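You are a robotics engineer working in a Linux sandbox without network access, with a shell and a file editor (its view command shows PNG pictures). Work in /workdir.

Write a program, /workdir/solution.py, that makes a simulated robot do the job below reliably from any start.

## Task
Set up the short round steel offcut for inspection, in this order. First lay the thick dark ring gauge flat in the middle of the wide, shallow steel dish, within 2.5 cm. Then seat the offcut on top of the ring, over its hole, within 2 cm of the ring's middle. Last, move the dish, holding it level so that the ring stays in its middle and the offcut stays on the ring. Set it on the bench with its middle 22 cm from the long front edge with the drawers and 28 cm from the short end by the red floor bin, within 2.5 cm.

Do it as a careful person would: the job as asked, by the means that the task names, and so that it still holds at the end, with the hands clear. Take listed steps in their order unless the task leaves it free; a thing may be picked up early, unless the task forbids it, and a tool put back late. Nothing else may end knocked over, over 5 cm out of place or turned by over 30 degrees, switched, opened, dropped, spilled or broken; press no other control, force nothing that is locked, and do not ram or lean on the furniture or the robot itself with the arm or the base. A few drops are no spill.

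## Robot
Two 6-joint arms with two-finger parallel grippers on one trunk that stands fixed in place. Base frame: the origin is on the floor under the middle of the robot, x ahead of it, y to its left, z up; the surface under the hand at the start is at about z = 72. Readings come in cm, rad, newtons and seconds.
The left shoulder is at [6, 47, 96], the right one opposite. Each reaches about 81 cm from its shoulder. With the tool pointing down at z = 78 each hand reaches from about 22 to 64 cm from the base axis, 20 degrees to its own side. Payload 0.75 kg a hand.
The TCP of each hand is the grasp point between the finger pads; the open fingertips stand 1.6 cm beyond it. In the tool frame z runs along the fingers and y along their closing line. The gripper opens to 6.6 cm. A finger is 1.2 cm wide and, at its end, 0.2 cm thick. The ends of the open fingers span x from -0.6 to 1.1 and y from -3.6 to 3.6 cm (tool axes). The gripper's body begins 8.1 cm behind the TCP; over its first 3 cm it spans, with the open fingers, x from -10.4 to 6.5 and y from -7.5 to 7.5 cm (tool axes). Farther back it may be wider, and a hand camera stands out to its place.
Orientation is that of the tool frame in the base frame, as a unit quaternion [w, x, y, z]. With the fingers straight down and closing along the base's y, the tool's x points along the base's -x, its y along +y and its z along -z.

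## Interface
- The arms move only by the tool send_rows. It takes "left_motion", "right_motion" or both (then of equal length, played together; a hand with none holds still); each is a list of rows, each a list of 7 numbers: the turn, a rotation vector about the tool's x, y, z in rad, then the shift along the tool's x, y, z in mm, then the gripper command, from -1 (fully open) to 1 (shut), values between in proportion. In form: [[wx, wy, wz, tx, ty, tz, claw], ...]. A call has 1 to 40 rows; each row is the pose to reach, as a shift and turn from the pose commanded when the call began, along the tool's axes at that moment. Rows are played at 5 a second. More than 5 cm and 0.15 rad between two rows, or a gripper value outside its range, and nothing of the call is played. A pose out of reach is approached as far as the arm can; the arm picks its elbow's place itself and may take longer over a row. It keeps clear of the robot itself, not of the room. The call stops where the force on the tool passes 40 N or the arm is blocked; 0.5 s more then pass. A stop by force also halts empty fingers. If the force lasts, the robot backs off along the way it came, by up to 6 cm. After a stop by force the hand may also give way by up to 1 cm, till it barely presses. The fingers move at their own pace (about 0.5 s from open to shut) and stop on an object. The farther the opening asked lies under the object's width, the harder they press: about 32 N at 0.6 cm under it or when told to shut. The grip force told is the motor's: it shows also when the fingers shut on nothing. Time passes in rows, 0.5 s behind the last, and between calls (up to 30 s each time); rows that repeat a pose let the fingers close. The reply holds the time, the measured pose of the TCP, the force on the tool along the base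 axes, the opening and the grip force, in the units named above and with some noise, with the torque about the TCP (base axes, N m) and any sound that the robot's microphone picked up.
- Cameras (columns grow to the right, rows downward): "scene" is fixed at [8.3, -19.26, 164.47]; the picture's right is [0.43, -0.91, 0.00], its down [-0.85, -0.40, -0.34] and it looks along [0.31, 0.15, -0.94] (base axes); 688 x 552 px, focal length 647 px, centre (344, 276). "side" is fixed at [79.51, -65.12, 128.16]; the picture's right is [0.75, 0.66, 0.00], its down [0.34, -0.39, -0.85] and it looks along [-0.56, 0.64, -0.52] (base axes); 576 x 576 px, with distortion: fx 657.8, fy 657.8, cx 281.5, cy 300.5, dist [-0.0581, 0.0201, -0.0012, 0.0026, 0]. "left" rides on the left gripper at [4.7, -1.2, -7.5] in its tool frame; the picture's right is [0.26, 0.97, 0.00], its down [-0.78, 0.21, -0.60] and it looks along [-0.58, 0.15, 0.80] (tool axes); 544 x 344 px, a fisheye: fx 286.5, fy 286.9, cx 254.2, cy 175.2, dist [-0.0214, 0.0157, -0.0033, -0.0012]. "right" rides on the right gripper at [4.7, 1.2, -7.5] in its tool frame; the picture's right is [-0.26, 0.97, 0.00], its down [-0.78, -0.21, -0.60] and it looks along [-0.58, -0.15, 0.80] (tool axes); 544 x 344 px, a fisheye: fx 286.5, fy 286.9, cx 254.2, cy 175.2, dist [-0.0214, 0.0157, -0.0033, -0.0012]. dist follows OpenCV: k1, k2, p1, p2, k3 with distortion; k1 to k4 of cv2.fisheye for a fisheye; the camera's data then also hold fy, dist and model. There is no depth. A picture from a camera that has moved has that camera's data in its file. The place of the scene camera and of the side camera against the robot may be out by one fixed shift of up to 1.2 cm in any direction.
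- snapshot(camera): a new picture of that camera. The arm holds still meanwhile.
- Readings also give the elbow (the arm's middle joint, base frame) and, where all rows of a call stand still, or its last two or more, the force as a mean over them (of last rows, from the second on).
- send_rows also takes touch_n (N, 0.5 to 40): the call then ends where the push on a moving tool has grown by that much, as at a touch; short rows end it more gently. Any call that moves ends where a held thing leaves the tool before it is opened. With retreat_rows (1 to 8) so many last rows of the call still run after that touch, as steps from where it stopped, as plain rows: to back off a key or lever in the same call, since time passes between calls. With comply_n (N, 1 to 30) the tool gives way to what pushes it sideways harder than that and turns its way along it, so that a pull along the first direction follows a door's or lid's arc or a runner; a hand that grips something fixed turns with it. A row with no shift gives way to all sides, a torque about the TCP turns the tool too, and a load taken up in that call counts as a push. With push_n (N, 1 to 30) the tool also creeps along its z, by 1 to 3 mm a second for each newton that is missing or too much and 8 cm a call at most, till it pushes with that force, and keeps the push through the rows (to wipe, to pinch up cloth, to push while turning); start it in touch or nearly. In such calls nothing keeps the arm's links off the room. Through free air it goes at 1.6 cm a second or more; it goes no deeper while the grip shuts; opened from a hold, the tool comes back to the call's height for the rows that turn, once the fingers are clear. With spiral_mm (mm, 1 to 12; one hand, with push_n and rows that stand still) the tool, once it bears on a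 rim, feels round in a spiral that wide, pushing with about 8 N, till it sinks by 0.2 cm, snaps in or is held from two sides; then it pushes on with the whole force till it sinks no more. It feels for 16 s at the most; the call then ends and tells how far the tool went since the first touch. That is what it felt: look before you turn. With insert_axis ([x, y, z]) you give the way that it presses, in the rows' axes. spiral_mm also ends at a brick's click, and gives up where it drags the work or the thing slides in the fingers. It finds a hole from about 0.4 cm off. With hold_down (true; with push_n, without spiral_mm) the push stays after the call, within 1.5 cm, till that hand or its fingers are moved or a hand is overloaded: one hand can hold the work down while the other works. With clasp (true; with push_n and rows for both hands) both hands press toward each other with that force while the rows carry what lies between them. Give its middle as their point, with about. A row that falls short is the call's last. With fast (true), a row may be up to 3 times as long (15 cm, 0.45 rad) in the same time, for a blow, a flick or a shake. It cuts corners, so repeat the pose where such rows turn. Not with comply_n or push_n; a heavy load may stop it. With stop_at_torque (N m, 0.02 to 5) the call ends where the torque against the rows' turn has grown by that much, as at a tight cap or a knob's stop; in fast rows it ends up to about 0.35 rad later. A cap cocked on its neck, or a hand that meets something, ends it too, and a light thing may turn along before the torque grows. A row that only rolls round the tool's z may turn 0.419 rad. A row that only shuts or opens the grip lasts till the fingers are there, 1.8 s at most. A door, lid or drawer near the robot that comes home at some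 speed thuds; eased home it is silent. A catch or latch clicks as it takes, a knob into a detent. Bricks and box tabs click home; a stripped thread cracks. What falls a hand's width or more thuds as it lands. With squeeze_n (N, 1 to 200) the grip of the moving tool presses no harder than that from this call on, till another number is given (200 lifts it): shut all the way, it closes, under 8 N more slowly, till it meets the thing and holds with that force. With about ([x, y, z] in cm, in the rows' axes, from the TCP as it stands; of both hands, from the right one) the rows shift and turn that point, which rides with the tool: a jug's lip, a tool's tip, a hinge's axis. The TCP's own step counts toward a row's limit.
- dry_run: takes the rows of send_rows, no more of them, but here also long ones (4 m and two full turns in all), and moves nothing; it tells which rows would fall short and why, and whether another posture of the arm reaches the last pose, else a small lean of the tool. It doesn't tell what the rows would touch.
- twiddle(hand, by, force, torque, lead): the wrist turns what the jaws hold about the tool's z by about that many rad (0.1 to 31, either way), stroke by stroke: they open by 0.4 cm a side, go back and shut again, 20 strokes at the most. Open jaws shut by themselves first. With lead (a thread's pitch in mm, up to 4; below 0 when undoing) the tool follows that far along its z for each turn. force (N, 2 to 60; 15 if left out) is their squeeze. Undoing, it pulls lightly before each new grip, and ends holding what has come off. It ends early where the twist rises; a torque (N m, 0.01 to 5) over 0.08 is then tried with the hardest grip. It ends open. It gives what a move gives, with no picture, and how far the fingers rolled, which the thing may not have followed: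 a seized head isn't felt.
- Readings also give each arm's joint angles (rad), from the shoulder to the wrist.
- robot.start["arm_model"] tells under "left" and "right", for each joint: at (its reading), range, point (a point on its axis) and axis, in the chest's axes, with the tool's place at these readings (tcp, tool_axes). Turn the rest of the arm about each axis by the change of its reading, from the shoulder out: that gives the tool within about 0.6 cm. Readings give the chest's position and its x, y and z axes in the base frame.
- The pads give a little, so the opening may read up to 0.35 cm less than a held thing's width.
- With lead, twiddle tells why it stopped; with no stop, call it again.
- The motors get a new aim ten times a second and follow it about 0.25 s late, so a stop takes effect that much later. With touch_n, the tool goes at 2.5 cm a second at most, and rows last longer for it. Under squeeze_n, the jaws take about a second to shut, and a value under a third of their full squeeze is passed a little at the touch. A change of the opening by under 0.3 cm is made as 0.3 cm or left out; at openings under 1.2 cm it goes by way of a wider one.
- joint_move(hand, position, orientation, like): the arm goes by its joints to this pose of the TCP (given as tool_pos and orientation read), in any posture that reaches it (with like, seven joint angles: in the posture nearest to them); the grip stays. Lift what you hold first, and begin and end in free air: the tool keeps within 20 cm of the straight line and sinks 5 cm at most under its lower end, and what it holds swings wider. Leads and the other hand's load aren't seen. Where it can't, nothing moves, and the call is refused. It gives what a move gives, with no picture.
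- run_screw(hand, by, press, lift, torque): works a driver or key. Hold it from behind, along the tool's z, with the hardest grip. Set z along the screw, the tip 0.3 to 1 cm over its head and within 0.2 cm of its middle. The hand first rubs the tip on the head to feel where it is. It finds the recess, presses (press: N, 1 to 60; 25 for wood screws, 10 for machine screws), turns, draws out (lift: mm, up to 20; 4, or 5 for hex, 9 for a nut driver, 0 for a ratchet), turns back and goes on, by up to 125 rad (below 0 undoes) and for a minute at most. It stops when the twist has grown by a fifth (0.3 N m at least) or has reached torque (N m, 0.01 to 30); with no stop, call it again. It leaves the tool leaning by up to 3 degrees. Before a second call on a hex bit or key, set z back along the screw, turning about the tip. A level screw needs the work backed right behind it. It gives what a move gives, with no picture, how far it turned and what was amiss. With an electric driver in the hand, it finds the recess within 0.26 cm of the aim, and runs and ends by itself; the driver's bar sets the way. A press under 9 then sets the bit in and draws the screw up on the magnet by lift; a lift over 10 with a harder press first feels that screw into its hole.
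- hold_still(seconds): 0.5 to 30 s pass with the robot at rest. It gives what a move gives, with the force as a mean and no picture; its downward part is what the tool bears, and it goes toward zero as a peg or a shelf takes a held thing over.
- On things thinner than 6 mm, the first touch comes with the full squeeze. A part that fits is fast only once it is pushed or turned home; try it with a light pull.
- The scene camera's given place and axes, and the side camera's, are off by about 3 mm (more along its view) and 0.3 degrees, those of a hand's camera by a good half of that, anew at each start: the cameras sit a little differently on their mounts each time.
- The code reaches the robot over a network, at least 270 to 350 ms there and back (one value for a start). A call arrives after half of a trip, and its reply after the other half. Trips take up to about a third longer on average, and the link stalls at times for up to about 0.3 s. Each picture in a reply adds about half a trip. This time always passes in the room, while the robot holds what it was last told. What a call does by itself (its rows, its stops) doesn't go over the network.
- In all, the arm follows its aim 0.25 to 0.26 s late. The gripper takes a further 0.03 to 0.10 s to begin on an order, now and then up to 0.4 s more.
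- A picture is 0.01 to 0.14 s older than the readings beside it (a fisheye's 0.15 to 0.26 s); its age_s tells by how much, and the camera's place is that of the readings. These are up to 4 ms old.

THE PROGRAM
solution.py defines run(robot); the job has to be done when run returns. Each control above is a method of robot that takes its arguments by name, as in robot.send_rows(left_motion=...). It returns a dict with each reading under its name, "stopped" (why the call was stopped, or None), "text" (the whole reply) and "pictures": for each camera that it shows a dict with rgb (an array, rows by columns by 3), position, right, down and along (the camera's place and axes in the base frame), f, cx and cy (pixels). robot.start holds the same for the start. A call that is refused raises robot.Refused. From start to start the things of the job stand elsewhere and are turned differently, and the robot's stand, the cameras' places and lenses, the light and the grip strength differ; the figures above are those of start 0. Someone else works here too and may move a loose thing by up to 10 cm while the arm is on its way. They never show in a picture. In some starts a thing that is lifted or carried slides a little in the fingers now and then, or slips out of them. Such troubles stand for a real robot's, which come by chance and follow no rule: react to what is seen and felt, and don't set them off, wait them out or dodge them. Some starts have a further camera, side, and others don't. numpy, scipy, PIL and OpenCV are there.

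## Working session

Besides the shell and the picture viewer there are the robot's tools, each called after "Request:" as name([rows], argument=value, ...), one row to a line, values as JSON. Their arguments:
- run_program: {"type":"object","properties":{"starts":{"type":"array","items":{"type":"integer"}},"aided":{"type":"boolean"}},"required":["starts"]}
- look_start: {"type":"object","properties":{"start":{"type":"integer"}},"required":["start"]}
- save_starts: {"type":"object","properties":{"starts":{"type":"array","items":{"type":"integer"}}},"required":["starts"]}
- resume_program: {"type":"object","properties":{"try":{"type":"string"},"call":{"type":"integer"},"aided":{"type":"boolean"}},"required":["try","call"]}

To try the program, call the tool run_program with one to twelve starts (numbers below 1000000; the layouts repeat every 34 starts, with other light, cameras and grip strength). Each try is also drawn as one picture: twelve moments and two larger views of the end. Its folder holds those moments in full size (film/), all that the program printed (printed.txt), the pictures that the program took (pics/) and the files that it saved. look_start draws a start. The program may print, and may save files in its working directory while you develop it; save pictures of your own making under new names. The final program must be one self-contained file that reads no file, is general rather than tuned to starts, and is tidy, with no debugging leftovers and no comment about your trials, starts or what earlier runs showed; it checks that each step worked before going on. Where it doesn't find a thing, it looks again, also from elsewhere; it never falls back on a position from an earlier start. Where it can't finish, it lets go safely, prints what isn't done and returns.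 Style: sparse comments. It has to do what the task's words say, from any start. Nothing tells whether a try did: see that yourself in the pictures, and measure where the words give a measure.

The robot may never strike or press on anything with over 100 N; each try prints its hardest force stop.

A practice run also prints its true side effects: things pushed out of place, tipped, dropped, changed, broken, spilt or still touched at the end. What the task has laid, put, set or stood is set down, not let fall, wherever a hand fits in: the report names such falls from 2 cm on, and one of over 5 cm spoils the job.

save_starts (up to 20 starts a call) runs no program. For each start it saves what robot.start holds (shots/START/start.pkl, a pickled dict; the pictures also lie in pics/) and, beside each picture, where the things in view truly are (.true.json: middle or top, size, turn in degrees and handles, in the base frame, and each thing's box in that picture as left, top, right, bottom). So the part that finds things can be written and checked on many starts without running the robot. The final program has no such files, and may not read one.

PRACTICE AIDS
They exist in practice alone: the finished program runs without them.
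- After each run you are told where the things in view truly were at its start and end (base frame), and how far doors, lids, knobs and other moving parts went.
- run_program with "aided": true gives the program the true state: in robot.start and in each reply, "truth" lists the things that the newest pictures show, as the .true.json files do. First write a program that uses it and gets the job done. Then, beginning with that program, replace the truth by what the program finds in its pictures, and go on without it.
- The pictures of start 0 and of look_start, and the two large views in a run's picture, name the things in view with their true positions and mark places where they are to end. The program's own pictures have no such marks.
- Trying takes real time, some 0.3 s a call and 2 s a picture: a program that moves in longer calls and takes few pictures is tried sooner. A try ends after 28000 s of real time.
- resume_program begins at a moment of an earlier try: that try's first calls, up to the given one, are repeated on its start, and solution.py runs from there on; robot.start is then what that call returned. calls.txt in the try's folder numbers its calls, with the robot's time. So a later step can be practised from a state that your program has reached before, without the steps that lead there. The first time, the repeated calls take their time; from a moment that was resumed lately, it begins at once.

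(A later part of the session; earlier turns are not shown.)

```bash
cd /workdir/dev; sed -n 800,1160p main.py
```

```text
        aims += [self.places["dish"][:2]] if last and "dish" in self.places else []
        aims += [(x, y) for y in (-18, -34, -50, -64, -2, 14, 28) for x in (34, 52)]
        for aim in aims:
            if len(self.places) == 3:
                break
            aim = np.r_[aim, BENCH_Z]
            arm, other = sorted(self.arms, key=lambda arm: apart(arm.shoulder, aim))
            other.park()
            view = arm.inspect(aim)
            if view is not None:
                if arm.sure:
                    self.bench.add(view)
                self.spot(view, aim, 13)
        for thing in STACK:
            if thing.name not in self.places:
                self.refuted.clear()
                raise Missing(f"the {thing.name} can't be found")
            scene = scene.without(thing.outline(self.places[thing.name]))
        self.clutter = find_clutter(scene)
        DEBUG and print(' survey', {t: np.round(p, 1).tolist() for t, p in self.places.items()})

    def obstacles(self, thing):
        """The ground plan of all that might be in the way of this thing."""
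        mine, points = self.places[thing.name], [self.clutter]
        for other in STACK:
            foot = self.places[other.name]
            on_it = apart(foot, mine) < thing.radius and foot[2] >= mine[2]
            if not on_it and foot[2] + other.height > mine[2] + 0.5:
                points.append(other.outline(foot)[:, :2])
        return cKDTree(np.concatenate(points))

    @staticmethod
    def crowding(obstacles, thing, a, b):
        return max(thing.radius + 1.5 - obstacles.query(np.linspace(a[:2], b[:2], 20))[0].min(), 0)

    @staticmethod
    def headings(arm, thing, foot, lean, side, at, obstacles, taking):
        """The headings that the hand might have with the thing at this place, and what each costs."""
        headings = HEADING_STEP * (np.rint(arm.bearing(foot) / HEADING_STEP) + np.arange(-8, 9))
        sides, heavy = {side, side + np.sign(side) * MOST_DROOP}, thing is DISH and taking
        costs = np.max([[arm.strain(foot, (h, lean, s), at, heavy) for h in headings] for s in sides], axis=0)
        if taking or foot[2] < BENCH_Z + 1:
            fingers = [(0, s * (thing.gap / 2 + out), z) for s in (1, -1) for out, z in ((0.3, 1.6), (2, -2))] - at
            room = obstacles.query([(foot + fingers @ orientation((h, lean, side)).T)[:, :2] for h in headings])[0]
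            costs += (np.maximum(2.5 - room, 0) ** 2).sum(1)
        return headings, costs

    def plan(self, arm, thing, source, target, obstacles, tipping=False):
        """The easiest way for this arm to take a thing from one place to another; its cost may be infinite."""
        if thing is DISH:
            grips = [(0, side, 0, side) for side in (WALL_SLOPE, -WALL_SLOPE)]
        elif not tipping:
            grips = [(lean, 0, lean, 0) for lean in np.radians(range(-30, 31, 5))]
        elif thing.name == "ring":
            grips = [(lean, 0, lean, side) for lean in np.radians([-15, 0, 15]) for side in (TIP_SIDE, -TIP_SIDE)]
        else:
            grips = [(a, 0, b, 0) for a, b in (TIP_LEANS, TIP_LEANS[::-1])]
        moves = []
        for take_lean, side, put_lean, put_side in grips:
            depth = thing.tips + 0.5 + 0.3 * abs(np.sin(take_lean))
            at = (0, 0, 1.1) + (0, np.sign(side) * WALL_R, -depth) @ orientation((0, take_lean, side))
            takes, take_costs = self.headings(arm, thing, source, take_lean, side, at, obstacles, True)
            puts, put_costs = self.headings(arm, thing, target, put_lean, put_side, at, obstacles, False)
            take_costs += [1.5 * self.failed_grips.count((arm, thing.name, heading)) for heading in takes]
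            if tipping:  # the ring has to be taken by its faces, the offcut by its round side
                take_costs[np.abs(np.sin(takes - thing.axis + (thing.name == "ring") * np.pi / 2)) > 0.1] = np.inf
            swing = (0.5 if thing is DISH else 0.1) * np.abs(takes[:, None] - puts)
            leaning = 12 * take_lean ** 2 + 8 * (take_lean > EASY_LEAN)
            cost = take_costs[:, None] + put_costs + swing + leaning
            i, j = np.unravel_index(cost.argmin(), cost.shape)
            take, put = (takes[i], take_lean, side), (puts[j], put_lean, put_side)
            moves.append(Move(arm, thing, source, target, at, take, put, cost[i, j]))
        return min(moves, key=lambda move: move.cost)

    def stops(self):
        """Places on the bench that both hands may reach."""
        xs = [max(self.goal[0] + dx, PLATFORM_X + 13) for dx in (-10, -4, 2)]
        return [np.array([x, y, BENCH_Z]) for x in xs for y in (-16, -10, -4, 2, 8)]

    def stand_up(self, thing):
        """The move that tips a thing from its side onto its face on the open bench, or first takes it there."""
        source, obstacles = self.places[thing.name], self.obstacles(thing)
        free = [stop for stop in self.stops() if obstacles.query(stop[:2])[0] > 8] or self.stops()
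        ways = [(arm, stop) for arm in self.arms for stop in free]
        moves = [self.plan(arm, thing, source, stop + TIP_RISE * UP, obstacles, True) for arm, stop in ways]
        cramped = source[2] > BENCH_Z or obstacles.query(source[:2])[0] < 5 or min(move.cost for move in moves) > 12
        if thing.name == "offcut" and cramped:
            moves = [self.plan(arm, thing, source, stop, obstacles) for arm, stop in ways]
        best = min(moves, key=lambda move: move.cost + 0.02 * apart(source, move.target))
        if np.isinf(best.cost):
            raise Setback(f"the {thing.name} is out of reach")
        DEBUG and print('route', best.arm.side, 'lying', np.round(best.source), np.round(best.target, 1), np.round(np.degrees([best.take, best.put])).astype(int).tolist(), round(best.cost, 1))
        return best

    def route(self, thing, target):
        """The first move toward the target: straight there, or to a free place for the other hand."""
        source, obstacles = self.places[thing.name], self.obstacles(thing)

        def easiest(a, b):
            move = min((self.plan(arm, thing, a, b, obstacles) for arm in self.arms), key=lambda move: move.cost)
            move.cost += 0.5 * self.crowding(obstacles, thing, a, b) if thing is DISH else 0
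            return move

        best = easiest(source, target)
        least = best.cost
        for stop in self.stops():
            way = apart(source, stop) + apart(stop, target)
            detour = 4 + 5 * self.crowding(obstacles, thing, stop, stop) + 0.02 * way
            if detour < least and apart(source, stop) > 5:
                first = easiest(source, stop)
                total = detour + first.cost + easiest(stop, target).cost
                if total < least:
                    best, least = first, total
        if np.isinf(least):
            raise Setback(f"the {thing.name} or its place is out of reach")
        DEBUG and print('route', best.arm.side, thing.name, np.round(best.source), np.round(best.target), np.round(np.degrees([best.take, best.put])).astype(int).tolist(), round(least, 1))
        return best

    def pick(self, move):
        arm, thing = move.arm, move.thing
        clear = thing.height - thing.tips + 1.0

        def approach(back):
            arm.go(move.source, move.take, move.at + (0, 0, back), pace=1.2, within=0.15)

        def sight(needed):
            view = arm.look()
            misleading = thing.axis is not None and view.place[2] < move.source[2] + 14
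            foot = move.source if misleading else thing.track(view, move.source)
            if foot is None and needed:
                self.refuted.append((thing.name, move.source))
                raise Setback(f"the {thing.name} is not where it was")
            if foot is not None and (needed or thing is not DISH or apart(foot, move.source) > 1):
                move.source = foot
            return (move.source - arm.point(move.at)) @ arm.axes

        for other in self.arms:
            if other is not arm:
                other.park()
        arm.claw = 1 - 2 * thing.gap / FULL_OPENING
        arm.travel(move.source, move.take, move.at + (0, 0, clear + 7))
        miss = sight(True)
        for _ in range(3):
            if np.hypot(*miss[:2]) > 0.5 or miss[2] > clear + 1:
                approach(clear)
                if np.hypot(*sight(True)[:2]) > 0.5:
                    approach(clear)
            approach(0)
            miss = sight(False)
            DEBUG and print('  off', np.round(miss, 2))
            if np.abs(miss).max() < 0.35:
                break
        if np.abs(miss).max() > 0.7:
            raise Setback(f"the fingers don't get around the {thing.name}")
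        move.at = move.at + miss * (1, 0, 1)
        arm.fingers(0)
        self.handled.add(thing.name)
        DEBUG and print("  gripped", thing.name, arm.opening)
        if not thing.held_by(arm):
            raise Setback(f"the fingers missed the {thing.name}")

    @staticmethod
    def check_hold(move):
        """Makes sure of the grip and notes how the thing lies in it; gives the picture."""
        arm, thing = move.arm, move.thing
        if not thing.held_by(arm):
            raise Setback(f"the {thing.name} slipped out")
        view = arm.look()
        foot = thing.find(view, arm.point(move.at), 1.2, 0.3) if thing.axis is None else None
        if foot is not None:
            DEBUG and print('  slid', np.round((foot - arm.point()) @ arm.axes - move.at, 2), arm.opening)
            move.at = (foot - arm.point()) @ arm.axes
        return view

    def convey(self, move, place, angles):
        """Takes the ring or the offcut over a place, low, but clear of the dish's rim."""
        arm, start = move.arm, move.arm.point(move.at)
        path = np.linspace(start[:2], place[:2], 41)
        from_dish = np.linalg.norm(path - self.places["dish"][:2], axis=1)
        near = np.flatnonzero(from_dish < DISH.radius + move.thing.radius + 4)
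        if from_dish.max() < DISH.room:
            legs = [(xy, max(start[2], place[2]) - BENCH_Z + 1.0) for xy in (start, place)]
        elif not len(near):
            legs = [(start, LOW_LIFT), (place, LOW_LIFT)]
        else:
            legs = [(start, LOW_LIFT), (path[near[0]], LOW_LIFT)] if near[0] else []
            legs += [(path[near[0]], HIGH_LIFT), (place, HIGH_LIFT)]
        for k, (xy, lift) in enumerate(legs):
            share = apart(xy, start) / max(apart(place, start), 1e-6)
            turned = arm.angles + share * (angles - arm.angles)
            arm.go([*xy[:2], BENCH_Z + lift], turned, move.at, pace=1.2 if k else 0.5, within=0.3)
            if k == 0:
                self.check_hold(move)

    def aim(self, move, holder):
        """Hovers with the held thing right over its place, on the holder as it stands now; gives that place."""
        arm, target = move.arm, move.target
        foot = None if holder is None else self.places[holder.name]
        for attempt in range(6):
            view = self.check_hold(move).without(move.thing.outline(arm.point(move.at)))
            if holder is not None:
                foot = holder.track(view, foot)
                if foot is None:
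                    raise Setback(f"the {holder.name} is not where it was")
                target = move.target + foot - self.places[holder.name]
            miss = arm.point(move.at) - target
            if np.hypot(*miss[:2]) < 0.2 + 0.1 * attempt and miss[2] < 1.5:
                return target
            if np.hypot(*miss[:2]) > 1.2:
                arm.go(target + miss[2] * UP, move.put, move.at, pace=0.8, within=0.3)
            arm.go(target + 0.9 * UP, move.put, move.at, pace=0.8, within=0.15)
        raise Setback(f"the {move.thing.name} doesn't get to its place")

    def course(self, move, start):
        """Places and headings for the dish. It swerves round what lies in its way, or else goes a little higher."""
        count, obstacles = int(apart(start, move.target) / 12) + 2, self.obstacles(DISH)
        line, headings = np.linspace(start, move.target, count), np.linspace(move.take[0], move.put[0], count)
        swerves = np.outer((0, -2, 2, -4, 4, -6, 6), np.cross(UP, move.target - start) / apart(start, move.target))
        stations = line.copy()
        for k in range(1, count - 1):
            costs = [self.crowding(obstacles, DISH, line[k - 1] + swerve, line[k + 1] + swerve)
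                     + 0.2 * move.arm.strain(line[k] + swerve, (headings[k], 0, move.take[2]), move.at)
                     + 0.2 * np.linalg.norm(swerve) for swerve in swerves]
            stations[k] += swerves[np.argmin(costs)]
        crowded = [self.crowding(obstacles, DISH, a, b) > 2.2 for a, b in zip(stations, stations[1:])]
        hops = np.r_[False, crowded] | np.r_[crowded, False]
        DEBUG and print('course', np.round(stations[:, :2]).tolist(), hops * 1)
        return zip(stations + np.outer(DISH_LIFT + hops * DISH_HOP, UP), headings)

    def carry(self, move):
        """Takes the dish over its place, just clear of the bench, leaning the hand to keep it level."""
        arm, at, view = move.arm, move.at, move.arm.look()
        start = arm.point(at)
        balance = Balance(arm, view, at, start + self.places["ring"] - self.places["dish"] + RING_H * UP)
        sign = np.sign(move.take[2])
        lean = sign * MOST_DROOP / 3
        try:
            for place, heading in self.course(move, start):
                for _ in range(3):
                    pace = 0.9 if apart(place, arm.point(at)) > 3 else 0.35
                    arm.go(place, (heading, 0, move.take[2] + lean), at, pace=pace, within=0.35)
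                    found = balance.measure()
                    if found is None or not DISH.held_by(arm) or sign * found[0] > MOST_DROOP + 0.07:
                        raise Setback("the dish has shifted in the fingers")
                    droop, at = found
                    lean, before = sign * np.clip(sign * droop, 0, MOST_DROOP), lean
                    if abs(lean - before) < 0.04 and np.linalg.norm(arm.point(at) - place) < 0.7:
                        break
        finally:
            foot = arm.point(at)
            arm.go([*foot[:2], min(foot[2], BENCH_Z + LANDING_LIFT)], None, at, pace=0.35, within=0.3, tries=1)

    def put(self, move, target):
        """Lowers the held thing till it stands."""
        arm = move.arm
        arm.go(target + 0.1 * UP, (arm.angles[0], *move.put[1:]), move.at, pace=0.35, tries=1)
        for force in (1.5, 3, 5):
            arm.touch_down(force)
            DEBUG and print('  down', np.round(arm.point(move.at) - target, 2))
            if arm.point(move.at)[2] < target[2] + 0.4:
                break
        DEBUG and arm.look()
        self.places[move.thing.name] = arm.point(move.at)

    def put_back(self, move):
        """Sets the held thing down where it came from, or else right below."""
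        if move.thing is not DISH:
            with suppress(Setback):
                self.convey(move, move.source, move.take)
                return self.put(move, move.source)
        with suppress(Setback):
            if move.thing.held_by(move.arm):
                self.put(move, np.r_[move.arm.point(move.at)[:2], BENCH_Z])

    def transfer(self, move, holder):
        arm, thing = move.arm, move.thing
        try:
            self.pick(move)
            if thing is DISH:
                self.carry(move)
                self.put(move, move.target)
            else:
                self.convey(move, move.target, move.put)
                self.put(move, self.aim(move, holder))
                if thing.name == "offcut":
                    self.seated = holder is BEDDED_RING
        except Setback:
            self.failed_grips.append((arm, thing.name, move.take[0]))
            if thing.held_by(arm):
                self.put_back(move)
            raise
        finally:
            if arm.claw == 1:
                arm.fingers(thing.gap)
            arm.back_off(BENCH_Z + 9, pace=1.0)
            DEBUG and arm.look()

    def open_steps(self):
        """For each step not done: what to move, where to, onto what, and its words."""
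        dish, ring, offcut = (self.places.get(name) for name in ("dish", "ring", "offcut"))

        def near(a, b, limit):
            return a is not None and b is not None and apart(a, b) < limit

        steps = []
        if not near(ring, dish, 1.8) or self.kinds["ring"] in ON_EDGE:
            steps.append((self.kinds.get("ring"), DISH, "lay the ring in the middle of the dish"))
        if not near(offcut, ring, 1.5) or self.kinds["offcut"] is not OFFCUT:
            steps.append((self.kinds.get("offcut"), BEDDED_RING, "seat the offcut on the ring"))
        if not near(dish, self.goal, 1.6):
            steps.append((DISH, None, "move the dish to its place"))
        return steps

    def uphill(self):
        """The way from the dish's middle to where it will be pinched, from which it sags."""
        heading, side = 0, 1
        with suppress(Setback):
            heading, _, side = self.route(DISH, self.goal).take
        return -np.sign(side) * orientation((heading, 0, 0))[:, 1]

    def advance(self):
        """Looks at the bench and makes the next move; False if none is left."""
        if self.goal is None:
            self.find_goal()
        self.survey()
        for thing, holder, _ in self.open_steps():
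            target = self.goal if holder is None else self.places[holder.name] + holder.seat * UP
            if thing is OFFCUT:
                target += SEAT_OFFSET * self.uphill()
            move = self.route(thing, target) if thing.axis is None else self.stand_up(thing)
            self.transfer(move, holder if move.target is target else None)
            return True
        return False


def run(robot):
    job, setbacks = Job(robot), []
    for _ in range(ROUNDS):
        try:
            if not job.advance():
                break
            setbacks.clear()
        except Setback as setback:
            print(f"Setback: {setback}.")
            setbacks.append(setback)
            if len(setbacks) == RETRIES or sum(isinstance(s, Missing) for s in setbacks) == SEARCHES:
                break
    for arm in job.arms:
        with suppress(Setback):
            arm.park()
    left = [words for _, _, words in job.open_steps()]
    print("Not done: " + "; ".join(left) + "." if left else "Done.")


DEBUG = 0
```

```bash
cd /workdir/dev; diff main_v8a.py main.py; cat tail.py exp_f.py tilteval.py tiltdata.py
```

```text
44,45c44,45
< TIP_LEANS, TIP_RISE = np.radians([-30, 20]), 0.6
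< ROUNDS, SEARCHES, RETRIES = 24, 3, 8
---
> TIP_LEANS, TIP_SIDE, TIP_RISE = np.radians([-30, 20]), np.radians(38), 0.6
> ROUNDS, SEARCHES, RETRIES = 32, 3, 12
352,354c352,354
< def lying_candidates(axis, view, low, high, foot):
<     """The offcut on its side with its axis at this heading, by its outline and the streaks of light along it."""
<     pad, z = 3.0, foot + LYING_R
---
> def lying_candidates(radius, length, axis, view, low, high, foot):
>     """A round thing on its side with its axis at this heading, by its outline and the streaks of light along it."""
>     pad, z = radius + 2, foot + radius
357,359c357,359
<     way = np.exp(1j * axis)
<     # Complex numbers in the offcut's own axes; 'shear' is how far a point seems to shift for each cm of height.
<     shear = (complex(*sheet.origin - view.place[:2]) + sheet.step * (rows + 1j * columns)) / way / (view.place[2] - z)
---
>     way, above = np.exp(1j * axis), view.place[2] - z
>     # Complex numbers in the thing's own axes; 'shear' is how far a point seems to shift for each cm of height.
>     shear = (complex(*sheet.origin - view.place[:2]) + sheet.step * (rows + 1j * columns)) / way / above
362a363,366
>     def surface(along, around):
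>         rise = radius * np.cos(around)
>         return (along * length + 1j * radius * np.sin(around) + rise * shear) / (1 - rise / above)
> 
372,377c376,381
<     flank = LYING_R * (1j + shear.imag * shear) / np.hypot(1, shear.imag)
<     bulge, along = np.sign(shear.real) * shear, np.linspace(-0.4, 0.4, 5) * CUT_H
<     sides = fit([(x + side * flank, 1) for x in along for side in (1, -1)])
<     streaks = fit([(x + side * flank + 0.5 * shear, 1) for x in along[1:4] for side in (-0.5, -0.25, 0.25, 0.5)])
<     ends = fit([(end * (CUT_H / 2 + LYING_R * (1j * np.sin(t) + np.cos(t) * bulge)), 1j * np.cos(t) - np.sin(t) * bulge)
<                 for t in np.linspace(-0.9, 0.9, 5) for end in (1, -1)])
---
>     facing, flank = -np.arctan(shear.imag), np.arccos(radius / above / np.hypot(1, shear.imag))
>     sides = fit([(surface(x, facing + side * flank), 1) for x in np.linspace(-0.4, 0.4, 5) for side in (1, -1)])
>     streaks = fit([(surface(x, facing + t), 1) for x in (-0.2, 0, 0.2) for t in (-0.5, -0.25, 0.25, 0.5)])
>     rims = [(end, t + np.pi * (end * shear.real < -length / above / 4))
>             for end in (0.5, -0.5) for t in np.linspace(-0.9, 0.9, 5)]
>     ends = fit([(surface(end, t), surface(end, t + 0.01) - surface(end, t - 0.01)) for end, t in rims])
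463,464c467,470
< LYING = [Thing("offcut", partial(lying_candidates, axis), radius=1.25, height=2 * LYING_R, gap=3.6, widths=(1.0, 2.7),
<                tips=0.3, faint=0.45, axis=axis) for axis in HEADING_STEP * np.arange(12)]
---
> LYING = [Thing("offcut", partial(lying_candidates, LYING_R, CUT_H, axis), radius=1.25, height=2 * LYING_R, gap=3.6,
>                widths=(1.0, 2.7), tips=0.3, faint=0.45, axis=axis) for axis in HEADING_STEP * np.arange(12)]
> ON_EDGE = [Thing("ring", partial(lying_candidates, RING_R, RING_H, axis), radius=2.8, height=2 * RING_R,
>                  gap=FULL_OPENING, widths=(2.0, 2.9), tips=3.0, axis=axis) for axis in HEADING_STEP * np.arange(12)]
711c717
<         self.handled, self.seated = False, False  # whether the offcut has been gripped, and put on the ring
---
>         self.handled, self.seated = set(), False  # what has been gripped; whether the offcut was put on the ring
772c778,780
<         if view.fisheye and self.handled:
---
>         if "ring" in self.handled:
>             ways.insert(2, [(kind, holder, 0.6) for kind in ON_EDGE for holder in (None, DISH)])
>         if "offcut" in self.handled and view.fisheye:
842,844c850,854
<             grips = [(0, 0, side) for side in (WALL_SLOPE, -WALL_SLOPE)]
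<         elif tipping:
<             grips = [(*TIP_LEANS, 0), (*TIP_LEANS[::-1], 0)]
---
>             grips = [(0, side, 0, side) for side in (WALL_SLOPE, -WALL_SLOPE)]
>         elif not tipping:
>             grips = [(lean, 0, lean, 0) for lean in np.radians(range(-30, 31, 5))]
>         elif thing.name == "ring":
>             grips = [(lean, 0, lean, side) for lean in np.radians([-15, 0, 15]) for side in (TIP_SIDE, -TIP_SIDE)]
846c856
<             grips = [(lean, lean, 0) for lean in np.radians(range(-30, 31, 5))]
---
>             grips = [(a, 0, b, 0) for a, b in (TIP_LEANS, TIP_LEANS[::-1])]
848c858
<         for take_lean, put_lean, side in grips:
---
>         for take_lean, side, put_lean, put_side in grips:
852c862
<             puts, put_costs = self.headings(arm, thing, target, put_lean, side, at, obstacles, False)
---
>             puts, put_costs = self.headings(arm, thing, target, put_lean, put_side, at, obstacles, False)
854,855c864,865
<             if tipping:  # it has to be taken across its round side
<                 take_costs[np.abs(np.sin(takes - thing.axis)) > 0.1] = np.inf
---
>             if tipping:  # the ring has to be taken by its faces, the offcut by its round side
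>                 take_costs[np.abs(np.sin(takes - thing.axis + (thing.name == "ring") * np.pi / 2)) > 0.1] = np.inf
860c870
<             take, put = (takes[i], take_lean, side), (puts[j], put_lean, side)
---
>             take, put = (takes[i], take_lean, side), (puts[j], put_lean, put_side)
870c880
<         """The move that tips the lying offcut onto its face on the open bench, or first takes it there."""
---
>         """The move that tips a thing from its side onto its face on the open bench, or first takes it there."""
874,877c884,887
<         moves = [self.plan(arm, thing, source, stop, obstacles) for arm, stop in ways]
<         if source[2] == BENCH_Z and obstacles.query(source[:2])[0] > 5:
<             tips = [self.plan(arm, thing, source, stop + TIP_RISE * UP, obstacles, True) for arm, stop in ways]
<             moves = [move for move in tips if move.cost < 12] or moves
---
>         moves = [self.plan(arm, thing, source, stop + TIP_RISE * UP, obstacles, True) for arm, stop in ways]
>         cramped = source[2] > BENCH_Z or obstacles.query(source[:2])[0] < 5 or min(move.cost for move in moves) > 12
>         if thing.name == "offcut" and cramped:
>             moves = [self.plan(arm, thing, source, stop, obstacles) for arm, stop in ways]
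946c956
<         self.handled |= thing.name == "offcut"
---
>         self.handled.add(thing.name)
1095c1105
<         if not near(ring, dish, 1.8):
---
>         if not near(ring, dish, 1.8) or self.kinds["ring"] in ON_EDGE:


import pickle as _pk, traceback as _tb
_LOG = []
_run = run
class _Rec:
    def __init__(s, r):
        s.r = r; s.start = r.start if 'arm_model' in r.start else {**_pk.load(open('/workdir/shots/7/start.pkl', 'rb')), **r.start}
        s.Refused = r.Refused; s.n = 0; s.T = {}; s.tilt = 0; s.bench = None; s.note(s.start)
    def note(s, o):
        T = {t['name'].split()[-1]: (t['centre'], t.get('tilt')) for t in o.get('truth', []) if t['name'].split()[-1] in ('gauge', 'dish', 'offcut')}
        for t in o.get('truth', []):
            if 'bench top' in t['name']: s.bench = t.get('top') or t.get('centre')
        new = {k: v for k, v in T.items() if s.T.get(k) != v}
        s.T.update(T)
        if 'dish' in T: s.tilt = max(s.tilt, T['dish'][1])
        return new
    def __getattr__(s, name):
        def call(**kw):
            o = getattr(s.r, name)(**kw); s.n += 1
            _LOG.append((name, kw, o))
            if name == 'send_rows':
                ex = [l for l in o['text'].split('\n') if not l.startswith(('left_', 'right_', 'chest', 'clock', 'stops so far')) and 'joints allow' not in l]
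                if ex or o['stopped']: print('  !! call', s.n, o['stopped'], ex)
            if name == 'snapshot': print('  [%d %s]' % (s.n, kw['camera']), s.note(o) or '')
            return o
        return call
def HOOK(arm, view):
    _LOG.append(('look', dict(side=arm.side, error=arm.error.copy(), place=arm.read_place, axes=arm.read_axes, opening=arm.opening, sure=arm.sure), None))
DEBUG = 1
def run(robot):
    import sys, io
    out = sys.stdout; sys.stdout = open('dbg.txt', 'w')
    _LOG.append(('start', {}, robot.start)); R = _Rec(robot)
    try: globals().get('experiment', _run)(R)
    except Exception: _tb.print_exc(file=sys.stdout); _tb.print_exc(limit=-1, file=out)
    try:
        T = R.T; d = lambda a, b: round(apart(a, b), 1)
        print('RESULT ring', d(T['gauge'][0], T['dish'][0]), 'offcut', d(T['gauge'][0], T['offcut'][0]), 'tilt', T['offcut'][1], 'goal', d(T['dish'][0], (R.bench[0] - 13, R.bench[1] + 72)), 'most dish tilt', R.tilt)
    except Exception as e: print('no result', repr(e))
    sys.stdout.close(); sys.stdout = out
    _pk.dump(_LOG, open('log.pkl', 'wb'))
    for l in open('dbg.txt'):
        if not l.startswith((' ', 'plan', 'route')): print(l.rstrip()[:160])
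def experiment(R):
    global SEARCHES
    import zlib
    seed = zlib.crc32(R.start['pictures']['scene']['rgb'].tobytes()); rnd = np.random.default_rng(seed)
    convey, steps, state, jobs = Job.convey, Job.open_steps, dict(n=0), []
    def convey2(self, move, place, angles):
        if move.thing.axis is not None or place is move.source or place[2] < 73: return convey(self, move, place, angles)
        arm, dish = move.arm, self.places['dish']; start = arm.point(move.at)
        a = np.arctan2(*(start - dish)[1::-1]) if apart(start, dish) > 9 else rnd.uniform(0, 6.28)
        out = np.array([np.cos(a), np.sin(a), 0]); d = rnd.uniform(*DROP); moving = rnd.random() < 0.5
        p = np.r_[(dish + (d + 2.4 * moving) * out)[:2], 74]
        room, DISH.__dict__['room'] = DISH.room, 0
        try: convey(self, move, p, angles)
        finally: DISH.__dict__['room'] = room
        if moving:
            step = -12 * out @ arm.axes
            try: arm.play([[0, 0, 0, *(k * step), 1 if k < 2 else -1] for k in range(1, 6)])
            except Setback: pass
        arm.fingers(FULL_OPENING); state['n'] += 1
        arm.back_off(BENCH_Z + 10, pace=1.0); arm.look()
        print('drop %.1f' % d, 'moving' * moving, '-> dist %.1f z %.1f tilt %d' % (apart(R.T['gauge'][0], R.T['dish'][0]), R.T['gauge'][0][2], R.T['gauge'][1]))
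        move.arm.claw = -1; state['dropped'] = True
        raise Dropped()
    class Dropped(Exception): pass
    def steps2(self):
        return [(self.kinds.get('ring'), DISH, 'lay')] if state['n'] < DROPS or self.kinds.get('ring') in ON_EDGE else []
    Job.convey, Job.open_steps = convey2, steps2
    note = R.note
    def note2(o):
        for t in o.get('truth', []):
            if t['name'].endswith('gauge'): R.ring = t
        return note(o)
    R.note = note2; note2(R.start)
    if TRUTH_FED:
        def cands(axis, view, low, high, foot):
            t = R.ring
            if t['tilt'] < 75 or abs(np.sin(axis - np.radians(t['yaw'] + 90))) > np.sin(np.radians(7.6)) or abs(t['centre'][2] - 2.5 - foot) > 0.6: return []
            xy = np.array(t['centre'][:2]) + jobs[0].places['dish'][:2] - R.T['dish'][0][:2]
            return [(xy, 0.9)] if (xy > low).all() and (xy < high).all() else []
        ON_EDGE[:] = [replace(k, candidates=partial(cands, k.axis)) for k in ON_EDGE]
    adv = Job.advance; SEARCHES = 1
    def advance(self):
        jobs[:] = [self]
        if self.goal is None: self.overview(); self.goal = np.array([40.0, 9, 72])
        try: more = adv(self)
        except Dropped: return True
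        print('moved', R.ring['centre'], R.ring['tilt'])
        return more
    Job.advance = advance
    _run(R)
TRUTH_FED, DROPS, DROP = True, 5, (4.8, 8.5)
import pickle,numpy as np,main as M,time
from multiprocessing import Pool
D=pickle.load(open('/tmp/tilt.pkl','rb')); UP=M.UP
def one(r):
    v=M.View(r['pic']); dish=r['dish']; t0=time.time(); E,L=[],[]
    for h in M.HEADING_STEP*np.arange(24):
        way=np.array([np.cos(h),np.sin(h),0])
        if h<3.1:
            for foot,reach in ((72,14),(73.45,5.5)):
                for xy,s in M.lying_candidates(M.RING_R,M.RING_H,h,v,dish[:2]-reach,dish[:2]+reach,foot):
                    d=M.apart(xy,dish)
                    if (d>8 if foot==72 else d<5.5): E.append((round(s,2),round(np.degrees(h)),round(M.apart(xy,r['c']),1),round(d,1)))
        for out,z,tilts in ((9.8,74.7,(45,55,65)),(-4.75,76,(35,45))):
            for t in tilts:
                c=np.r_[(dish+out*way)[:2],z]
                lv=v.moved(np.r_[np.radians(t)*np.cross(way,UP),0,0,0],c)
                for f,s in M.RING.sightings(lv,c-1.2*UP,0.8): L.append((round(float(s),2),round(np.degrees(h)),round(M.apart(c,r['c']),1),out,t))
    E.sort(reverse=True); L.sort(reverse=True)
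    flat=max([s for k,z in ((M.RING,72),(M.BEDDED_RING,73.45)) for f,s in k.sightings(v,np.r_[r['c'][:2],z],2)],default=0)
    return '%s:%d t%d ax%d d%.1f flat %.2f | edge %s far %s | lean %s  %.0fs'%(r['run'][2:3]+r['run'][9:],r['n'],r['tilt'],(r['yaw']+90)%180,M.apart(r['c'],dish),flat,E[:1],[e[0] for e in E if e[2]>1][:1],L[:1],time.time()-t0)
D.sort(key=lambda r:-abs(np.sin(np.radians(r['tilt']))).round(1))
with Pool(2) as p:
    for l in p.imap(one,D): print(l)
import sys,off,numpy as np,main as M,pickle,glob,cv2
out=[]
for d in sorted(sum([glob.glob('/workdir/runs/'+p) for p in sys.argv[1:]],[])):
    run=d.split('/')[-1]; L=off.log(run); T={t['name'].split()[-1]:t for t in L[0][2]['truth']}; seen=set(); n=0; first=True
    for name,kw,o in L:
        if name in('start','look','follow'): continue
        n+=1
        T.update({t['name'].split()[-1]:t for t in o.get('truth',[])})
        if name!='snapshot' or kw['camera']!='scene': continue
        g=T['gauge']; c=np.array(g['centre']); di=np.array(T['dish']['centre'])
        key=tuple(np.round(np.r_[c,di]/1.0))
        tilted=15<g['tilt']<165
        if key in seen or (not tilted and not first and not 1.8<M.apart(c,di)<17): continue
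        seen.add(key); first=False; v=M.View(o['pictures']['scene'])
        dish=M.DISH.find(v,np.r_[di[:2],72],3,0.3)
        if dish is None: print('no dish',run,n); continue
        out.append(dict(run=run,n=n,pic=o['pictures']['scene'],c=c+np.r_[dish[:2]-di[:2],0],dish=dish,tilt=g['tilt'],yaw=g['yaw']))
pickle.dump(out,open('/tmp/tilt.pkl','wb')); print(len(out),sum(15<r['tilt']<165 for r in out))
```

```bash
cd /workdir/runs; ls -d 03*; for d in 032_*; do echo "== $d"; grep -v '^ ' $d/dbg.txt | cut -c1-150; done | head -150
```

```text
030_start200
030_start202
030_start204
030_start209
030_start210
031_start17
031_start210
031_start46
031_start50
031_start52
031_start71
031_start80
031_start82
032_start17
032_start41
032_start46
032_start50
032_start56
032_start82
== 032_start17
route right ring [44. -8. 72.] [ 55. -25.  73.] [[45, 10, 0], [30, 10, 0]] 0.5
drop 7.6 moving -> dist 10.1 z 73.2 tilt 0
route right ring [ 50. -16.  72.] [ 55. -25.  73.] [[-45, 10, 0], [15, 10, 0]] 1.7
drop 7.2  -> dist 14.8 z 73.2 tilt 180
route right ring [ 47. -12.  72.] [ 55. -25.  73.] [[60, 10, 0], [30, 10, 0]] 0.6
drop 8.0  -> dist 12.9 z 73.2 tilt 0
route right ring [ 49. -13.  72.] [ 55. -25.  73.] [[-15, 10, 0], [15, 10, 0]] 1.1
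drop 8.1 moving -> dist 10.5 z 73.2 tilt 0
route right ring [ 50. -16.  72.] [ 55. -25.  73.] [[105, 10, 0], [30, 10, 0]] 1.6
drop 5.0  -> dist 3.5 z 74.6 tilt 0
moved [54.3, -22.2, 74.6] 0
Done.
RESULT ring 3.5 offcut 26.4 tilt 0 goal 33.7 most dish tilt 0
== 032_start41
route right ring [ 37. -13.  72.] [ 29. -31.  73.] [[45, 0, 0], [30, 0, 0]] 0.1
drop 6.9 moving -> dist 9.9 z 74.5 tilt 90
route right lying [ 34. -22.  72.] [31.  -4.  72.6] [[30, -15, 0], [30, -15, 38]] 4.8
Setback: the right arm stopped in row 3 (right hand): the held thing left the tool; the commanded pose is now the measured one.
route right lying [ 35. -23.  72.] [31.  -4.  72.6] [[30, 0, 0], [45, 0, 38]] 3.5
moved [33.2, -6.2, 73.2] 0
route right ring [33. -6. 72.] [ 29. -31.  73.] [[60, 0, 0], [30, 0, 0]] 0.1
Setback: the ring is not where it was.
route right ring [ 30. -12.  72.] [ 29. -31.  73.] [[75, 0, 0], [30, 0, 0]] 0.2
drop 7.5  -> dist 14.5 z 73.2 tilt 180
route right ring [ 30. -17.  72.] [ 29. -31.  73.] [[45, 0, 0], [30, 0, 0]] 0.1
drop 5.0  -> dist 3.4 z 74.6 tilt 180
route right ring [ 29. -28.  73.] [ 29. -31.  73.] [[75, 5, 0], [45, 5, 0]] 2.6
Setback: the right arm stopped in row 3 (right hand): the held thing left the tool; the commanded pose is now the measured one.
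route right ring [ 30. -28.  73.] [ 29. -31.  73.] [[90, 5, 0], [45, 5, 0]] 2.8
drop 6.3 moving -> dist 4.6 z 75.9 tilt 145
route right ring [ 29. -32.  73.] [ 26. -29.  73.] [[15, -10, 0], [30, -10, 0]] 5.4
Setback: the ring is not where it was.
route right lying [ 29. -33.  73.] [ 36.  -16.   72.6] [[75, 0, 0], [45, 0, 38]] 6.0
Setback: the fingers missed the ring.
route right ring [ 27. -31.  73.] [ 26. -29.  73.] [[90, -10, 0], [45, -10, 0]] 2.9
Setback: the right arm stopped in row 7 (right hand): the held thing left the tool; the commanded pose is now the measured one.
route right ring [ 27. -32.  73.] [ 26. -29.  73.] [[45, -10, 0], [45, -10, 0]] 4.8
Setback: the right arm stopped in row 8 (right hand): the held thing left the tool; the commanded pose is now the measured one.
route right ring [ 26. -32.  73.] [ 26. -29.  73.] [[-90, 0, 0], [0, 0, 0]] 4.8
Setback: the right arm stopped in row 9 (right hand): the held thing left the tool; the commanded pose is now the measured one.
route right ring [ 26. -31.  73.] [ 26. -29.  73.] [[60, -10, 0], [45, -10, 0]] 4.9
drop 6.7  -> dist 3.4 z 74.6 tilt 180
moved [23.7, -30.2, 74.6] 180
Done.
RESULT ring 3.4 offcut 20.0 tilt 0 goal 42.6 most dish tilt 0
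== 032_start46
route right ring [ 36. -29.  72.] [ 43. -44.  73.] [[30, 0, 0], [0, 0, 0]] 0.1
Setback: the ring is not where it was.
route right ring [ 26. -27.  72.] [ 43. -44.  73.] [[0, -10, 0], [0, -10, 0]] 0.7
drop 7.1 moving -> dist 11.4 z 74.5 tilt 90
route right lying [ 34. -38.  72.] [ 31.  -16.   72.6] [[45, 0, 0], [45, 0, 38]] 4.8
moved [32.4, -18.9, 73.2] 0
route right ring [ 33. -18.  72.] [ 43. -44.  73.] [[45, 0, 0], [0, 0, 0]] 0.1
drop 7.5  -> dist 13.5 z 73.2 tilt 180
route right ring [ 39. -31.  72.] [ 43. -44.  73.] [[60, 0, 0], [0, 0, 0]] 0.3
Setback: the right arm stopped in row 11 (right hand): the held thing left the tool; the commanded pose is now the measured one.
route right ring [ 39. -31.  72.] [ 43. -44.  73.] [[75, 0, 0], [0, 0, 0]] 0.4
drop 5.6  -> dist 4.9 z 76.0 tilt 136
route right ring [ 42. -39.  73.] [ 43. -44.  73.] [[15, 0, 0], [0, 0, 0]] 2.5
Setback: the ring is not where it was.
route right lying [ 42. -39.  73.] [ 36.  -16.   72.6] [[90, 0, 0], [45, 0, 38]] 7.1
Setback: the fingers missed the ring.
route right lying [ 42. -39.  73.] [ 36.  -16.   72.6] [[-90, 0, 0], [45, 0, 38]] 7.4
Setback: the fingers missed the ring.
route right lying [ 42. -39.  73.] [ 36.  -16.   72.6] [[90, 0, 0], [45, 0, 38]] 8.7
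Setback: the fingers missed the ring.
route right lying [ 42. -39.  73.] [ 36.  -16.   72.6] [[-90, 0, 0], [45, 0, 38]] 8.9
Setback: the fingers missed the ring.
route right lying [ 42. -40.  73.] [ 36.  -16.   72.6] [[90, -15, 0], [60, -15, -38]] 8.9
Setback: the fingers missed the ring.
route right lying [ 42. -40.  73.] [ 36.  -16.   72.6] [[-90, 15, 0], [45, 15, 38]] 9.2
Setback: the fingers missed the ring.
route right lying [ 42. -40.  73.] [ 36.  -16.   72.6] [[90, -15, 0], [60, -15, -38]] 10.3
Setback: the fingers missed the ring.
route right ring [ 41. -40.  73.] [ 43. -44.  73.] [[45, 0, 0], [15, 0, 0]] 4.1
Setback: the ring is not where it was.
route right lying [ 41. -40.  73.] [ 36.  -16.   72.6] [[-90, 15, 0], [45, 15, 38]] 10.5
Setback: the fingers missed the ring.
route right lying [ 41. -40.  73.] [ 36.  -16.   72.6] [[90, -15, 0], [60, -15, -38]] 11.7
Setback: the fingers missed the ring.
route right ring [ 42. -41.  73.] [ 43. -44.  73.] [[-60, -15, 0], [0, -15, 0]] 2.3
drop 8.5 moving -> dist 10.4 z 73.2 tilt 180
route right ring [ 41. -34.  72.] [ 43. -44.  73.] [[-60, 0, 0], [0, 0, 0]] 0.6
drop 8.0 moving -> dist 10.5 z 73.2 tilt 180
moved [40.1, -34.4, 73.2] 180
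Done.
RESULT ring 10.5 offcut 9.7 tilt 0 goal 51.9 most dish tilt 0
== 032_start50
route right ring [ 25. -13.  72.] [ 41. -38.  73.] [[0, -10, 0], [15, -10, 0]] 1.2
drop 8.4  -> dist 11.8 z 74.5 tilt 90
route right lying [ 36. -27.  72.] [ 36.  -16.   72.6] [[15, 0, 0], [45, 0, 38]] 5.2
moved [37.5, -18.0, 73.2] 0
route right ring [ 38. -18.  72.] [ 41. -38.  73.] [[45, 0, 0], [15, 0, 0]] 0.1
drop 6.3 moving -> dist 9.5 z 74.5 tilt 90
route right lying [ 40. -29.  72.] [ 42.  -16.   72.6] [[15, 0, 0], [45, 0, -38]] 0.8
Setback: the fingers missed the ring.
route right lying [ 39. -29.  72.] [ 42.  -16.   72.6] [[15, 0, 0], [45, 0, -38]] 1.6
Setback: the fingers missed the ring.
route right lying [ 39. -29.  72.] [ 42.  -16.   72.6] [[15, 0, 0], [45, 0, -38]] 3.1
Setback: the fingers missed the ring.
route right lying [ 39. -29.  72.] [ 42.  -16.   72.6] [[15, 0, 0], [45, 0, -38]] 4.6
Setback: the fingers missed the ring.
route right lying [ 39. -29.  72.] [ 42.  -16.   72.6] [[15, 0, 0], [45, 0, -38]] 6.1
Setback: the fingers missed the ring.
route right lying [ 39. -29.  72.] [ 42.  -16.   72.6] [[15, 0, 0], [45, 0, -38]] 7.6
Setback: the fingers missed the ring.
route right lying [ 39. -29.  72.] [ 42.  -16.   72.6] [[15, 0, 0], [45, 0, -38]] 9.1
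Setback: the fingers missed the ring.
route right lying [ 39. -29.  72.] [ 42.  -16.   72.6] [[15, 0, 0], [45, 0, -38]] 10.6
Setback: the fingers missed the ring.
route right lying [ 39. -29.  72.] [ 42.  -16.   72.6] [[15, 0, 0], [45, 0, -38]] 12.1
Setback: the fingers missed the ring.
route right lying [ 39. -29.  72.] [ 42.  -16.   72.6] [[15, 0, 0], [45, 0, -38]] 13.6
Setback: the fingers missed the ring.
route right lying [ 39. -29.  72.] [ 42.  -16.   72.6] [[15, 0, 0], [45, 0, -38]] 15.1
Setback: the fingers missed the ring.
route right lying [ 39. -29.  72.] [ 42.  -16.   72.6] [[15, 0, 0], [45, 0, -38]] 16.6
Setback: the fingers missed the ring.
Not done: lay.
RESULT ring 8.4 offcut 25.1 tilt 0 goal 43.6 most dish tilt 0
== 032_start56
route right ring [ 55. -18.  72.] [ 45. -33.  73.] [[30, 15, 0], [15, 15, 0]] 1.1
Setback: the ring is not where it was.
route right ring [ 51. -10.  72.] [ 45. -33.  73.] [[45, 15, 0], [15, 15, 0]] 1.3
drop 6.6  -> dist 3.6 z 75.9 tilt 90
route right lying [ 45. -30.  73.] [ 42.  -16.   72.6] [[45, 0, 0], [45, 0, -38]] 5.3
moved [40.2, -14.8, 73.2] 0
route right ring [ 40. -14.  72.] [ 45. -33.  73.] [[15, 0, 0], [15, 0, 0]] 0.2
drop 5.0  -> dist 3.4 z 74.6 tilt 0
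route right ring [ 44. -30.  73.] [ 45. -33.  73.] [[105, 10, 0], [15, 10, 0]] 2.5
drop 6.2  -> dist 4.0 z 75.9 tilt 90
route right lying [ 46. -29.  73.] [ 42.  -16.   72.6] [[45, -15, 0], [60, -15, -38]] 5.0
moved [39.9, -15.7, 73.2] 0
route right ring [ 40. -15.  72.] [ 45. -33.  73.] [[15, 0, 0], [15, 0, 0]] 0.2
drop 8.1 moving -> dist 9.8 z 74.7 tilt 52
Setback: the ring can't be found.
Not done: lay.
RESULT ring 9.8 offcut 6.9 tilt 0 goal 45.8 most dish tilt 0
== 032_start82
route right ring [ 30. -10.  72.] [ 34. -36.  73.] [[60, 0, 0], [30, 0, 0]] 0.1
drop 8.1 moving -> dist 9.8 z 74.8 tilt 59
Setback: the ring can't be found.
Not done: lay.
RESULT ring 9.8 offcut 26.6 tilt 0 goal 47.6 most dish tilt 0
```

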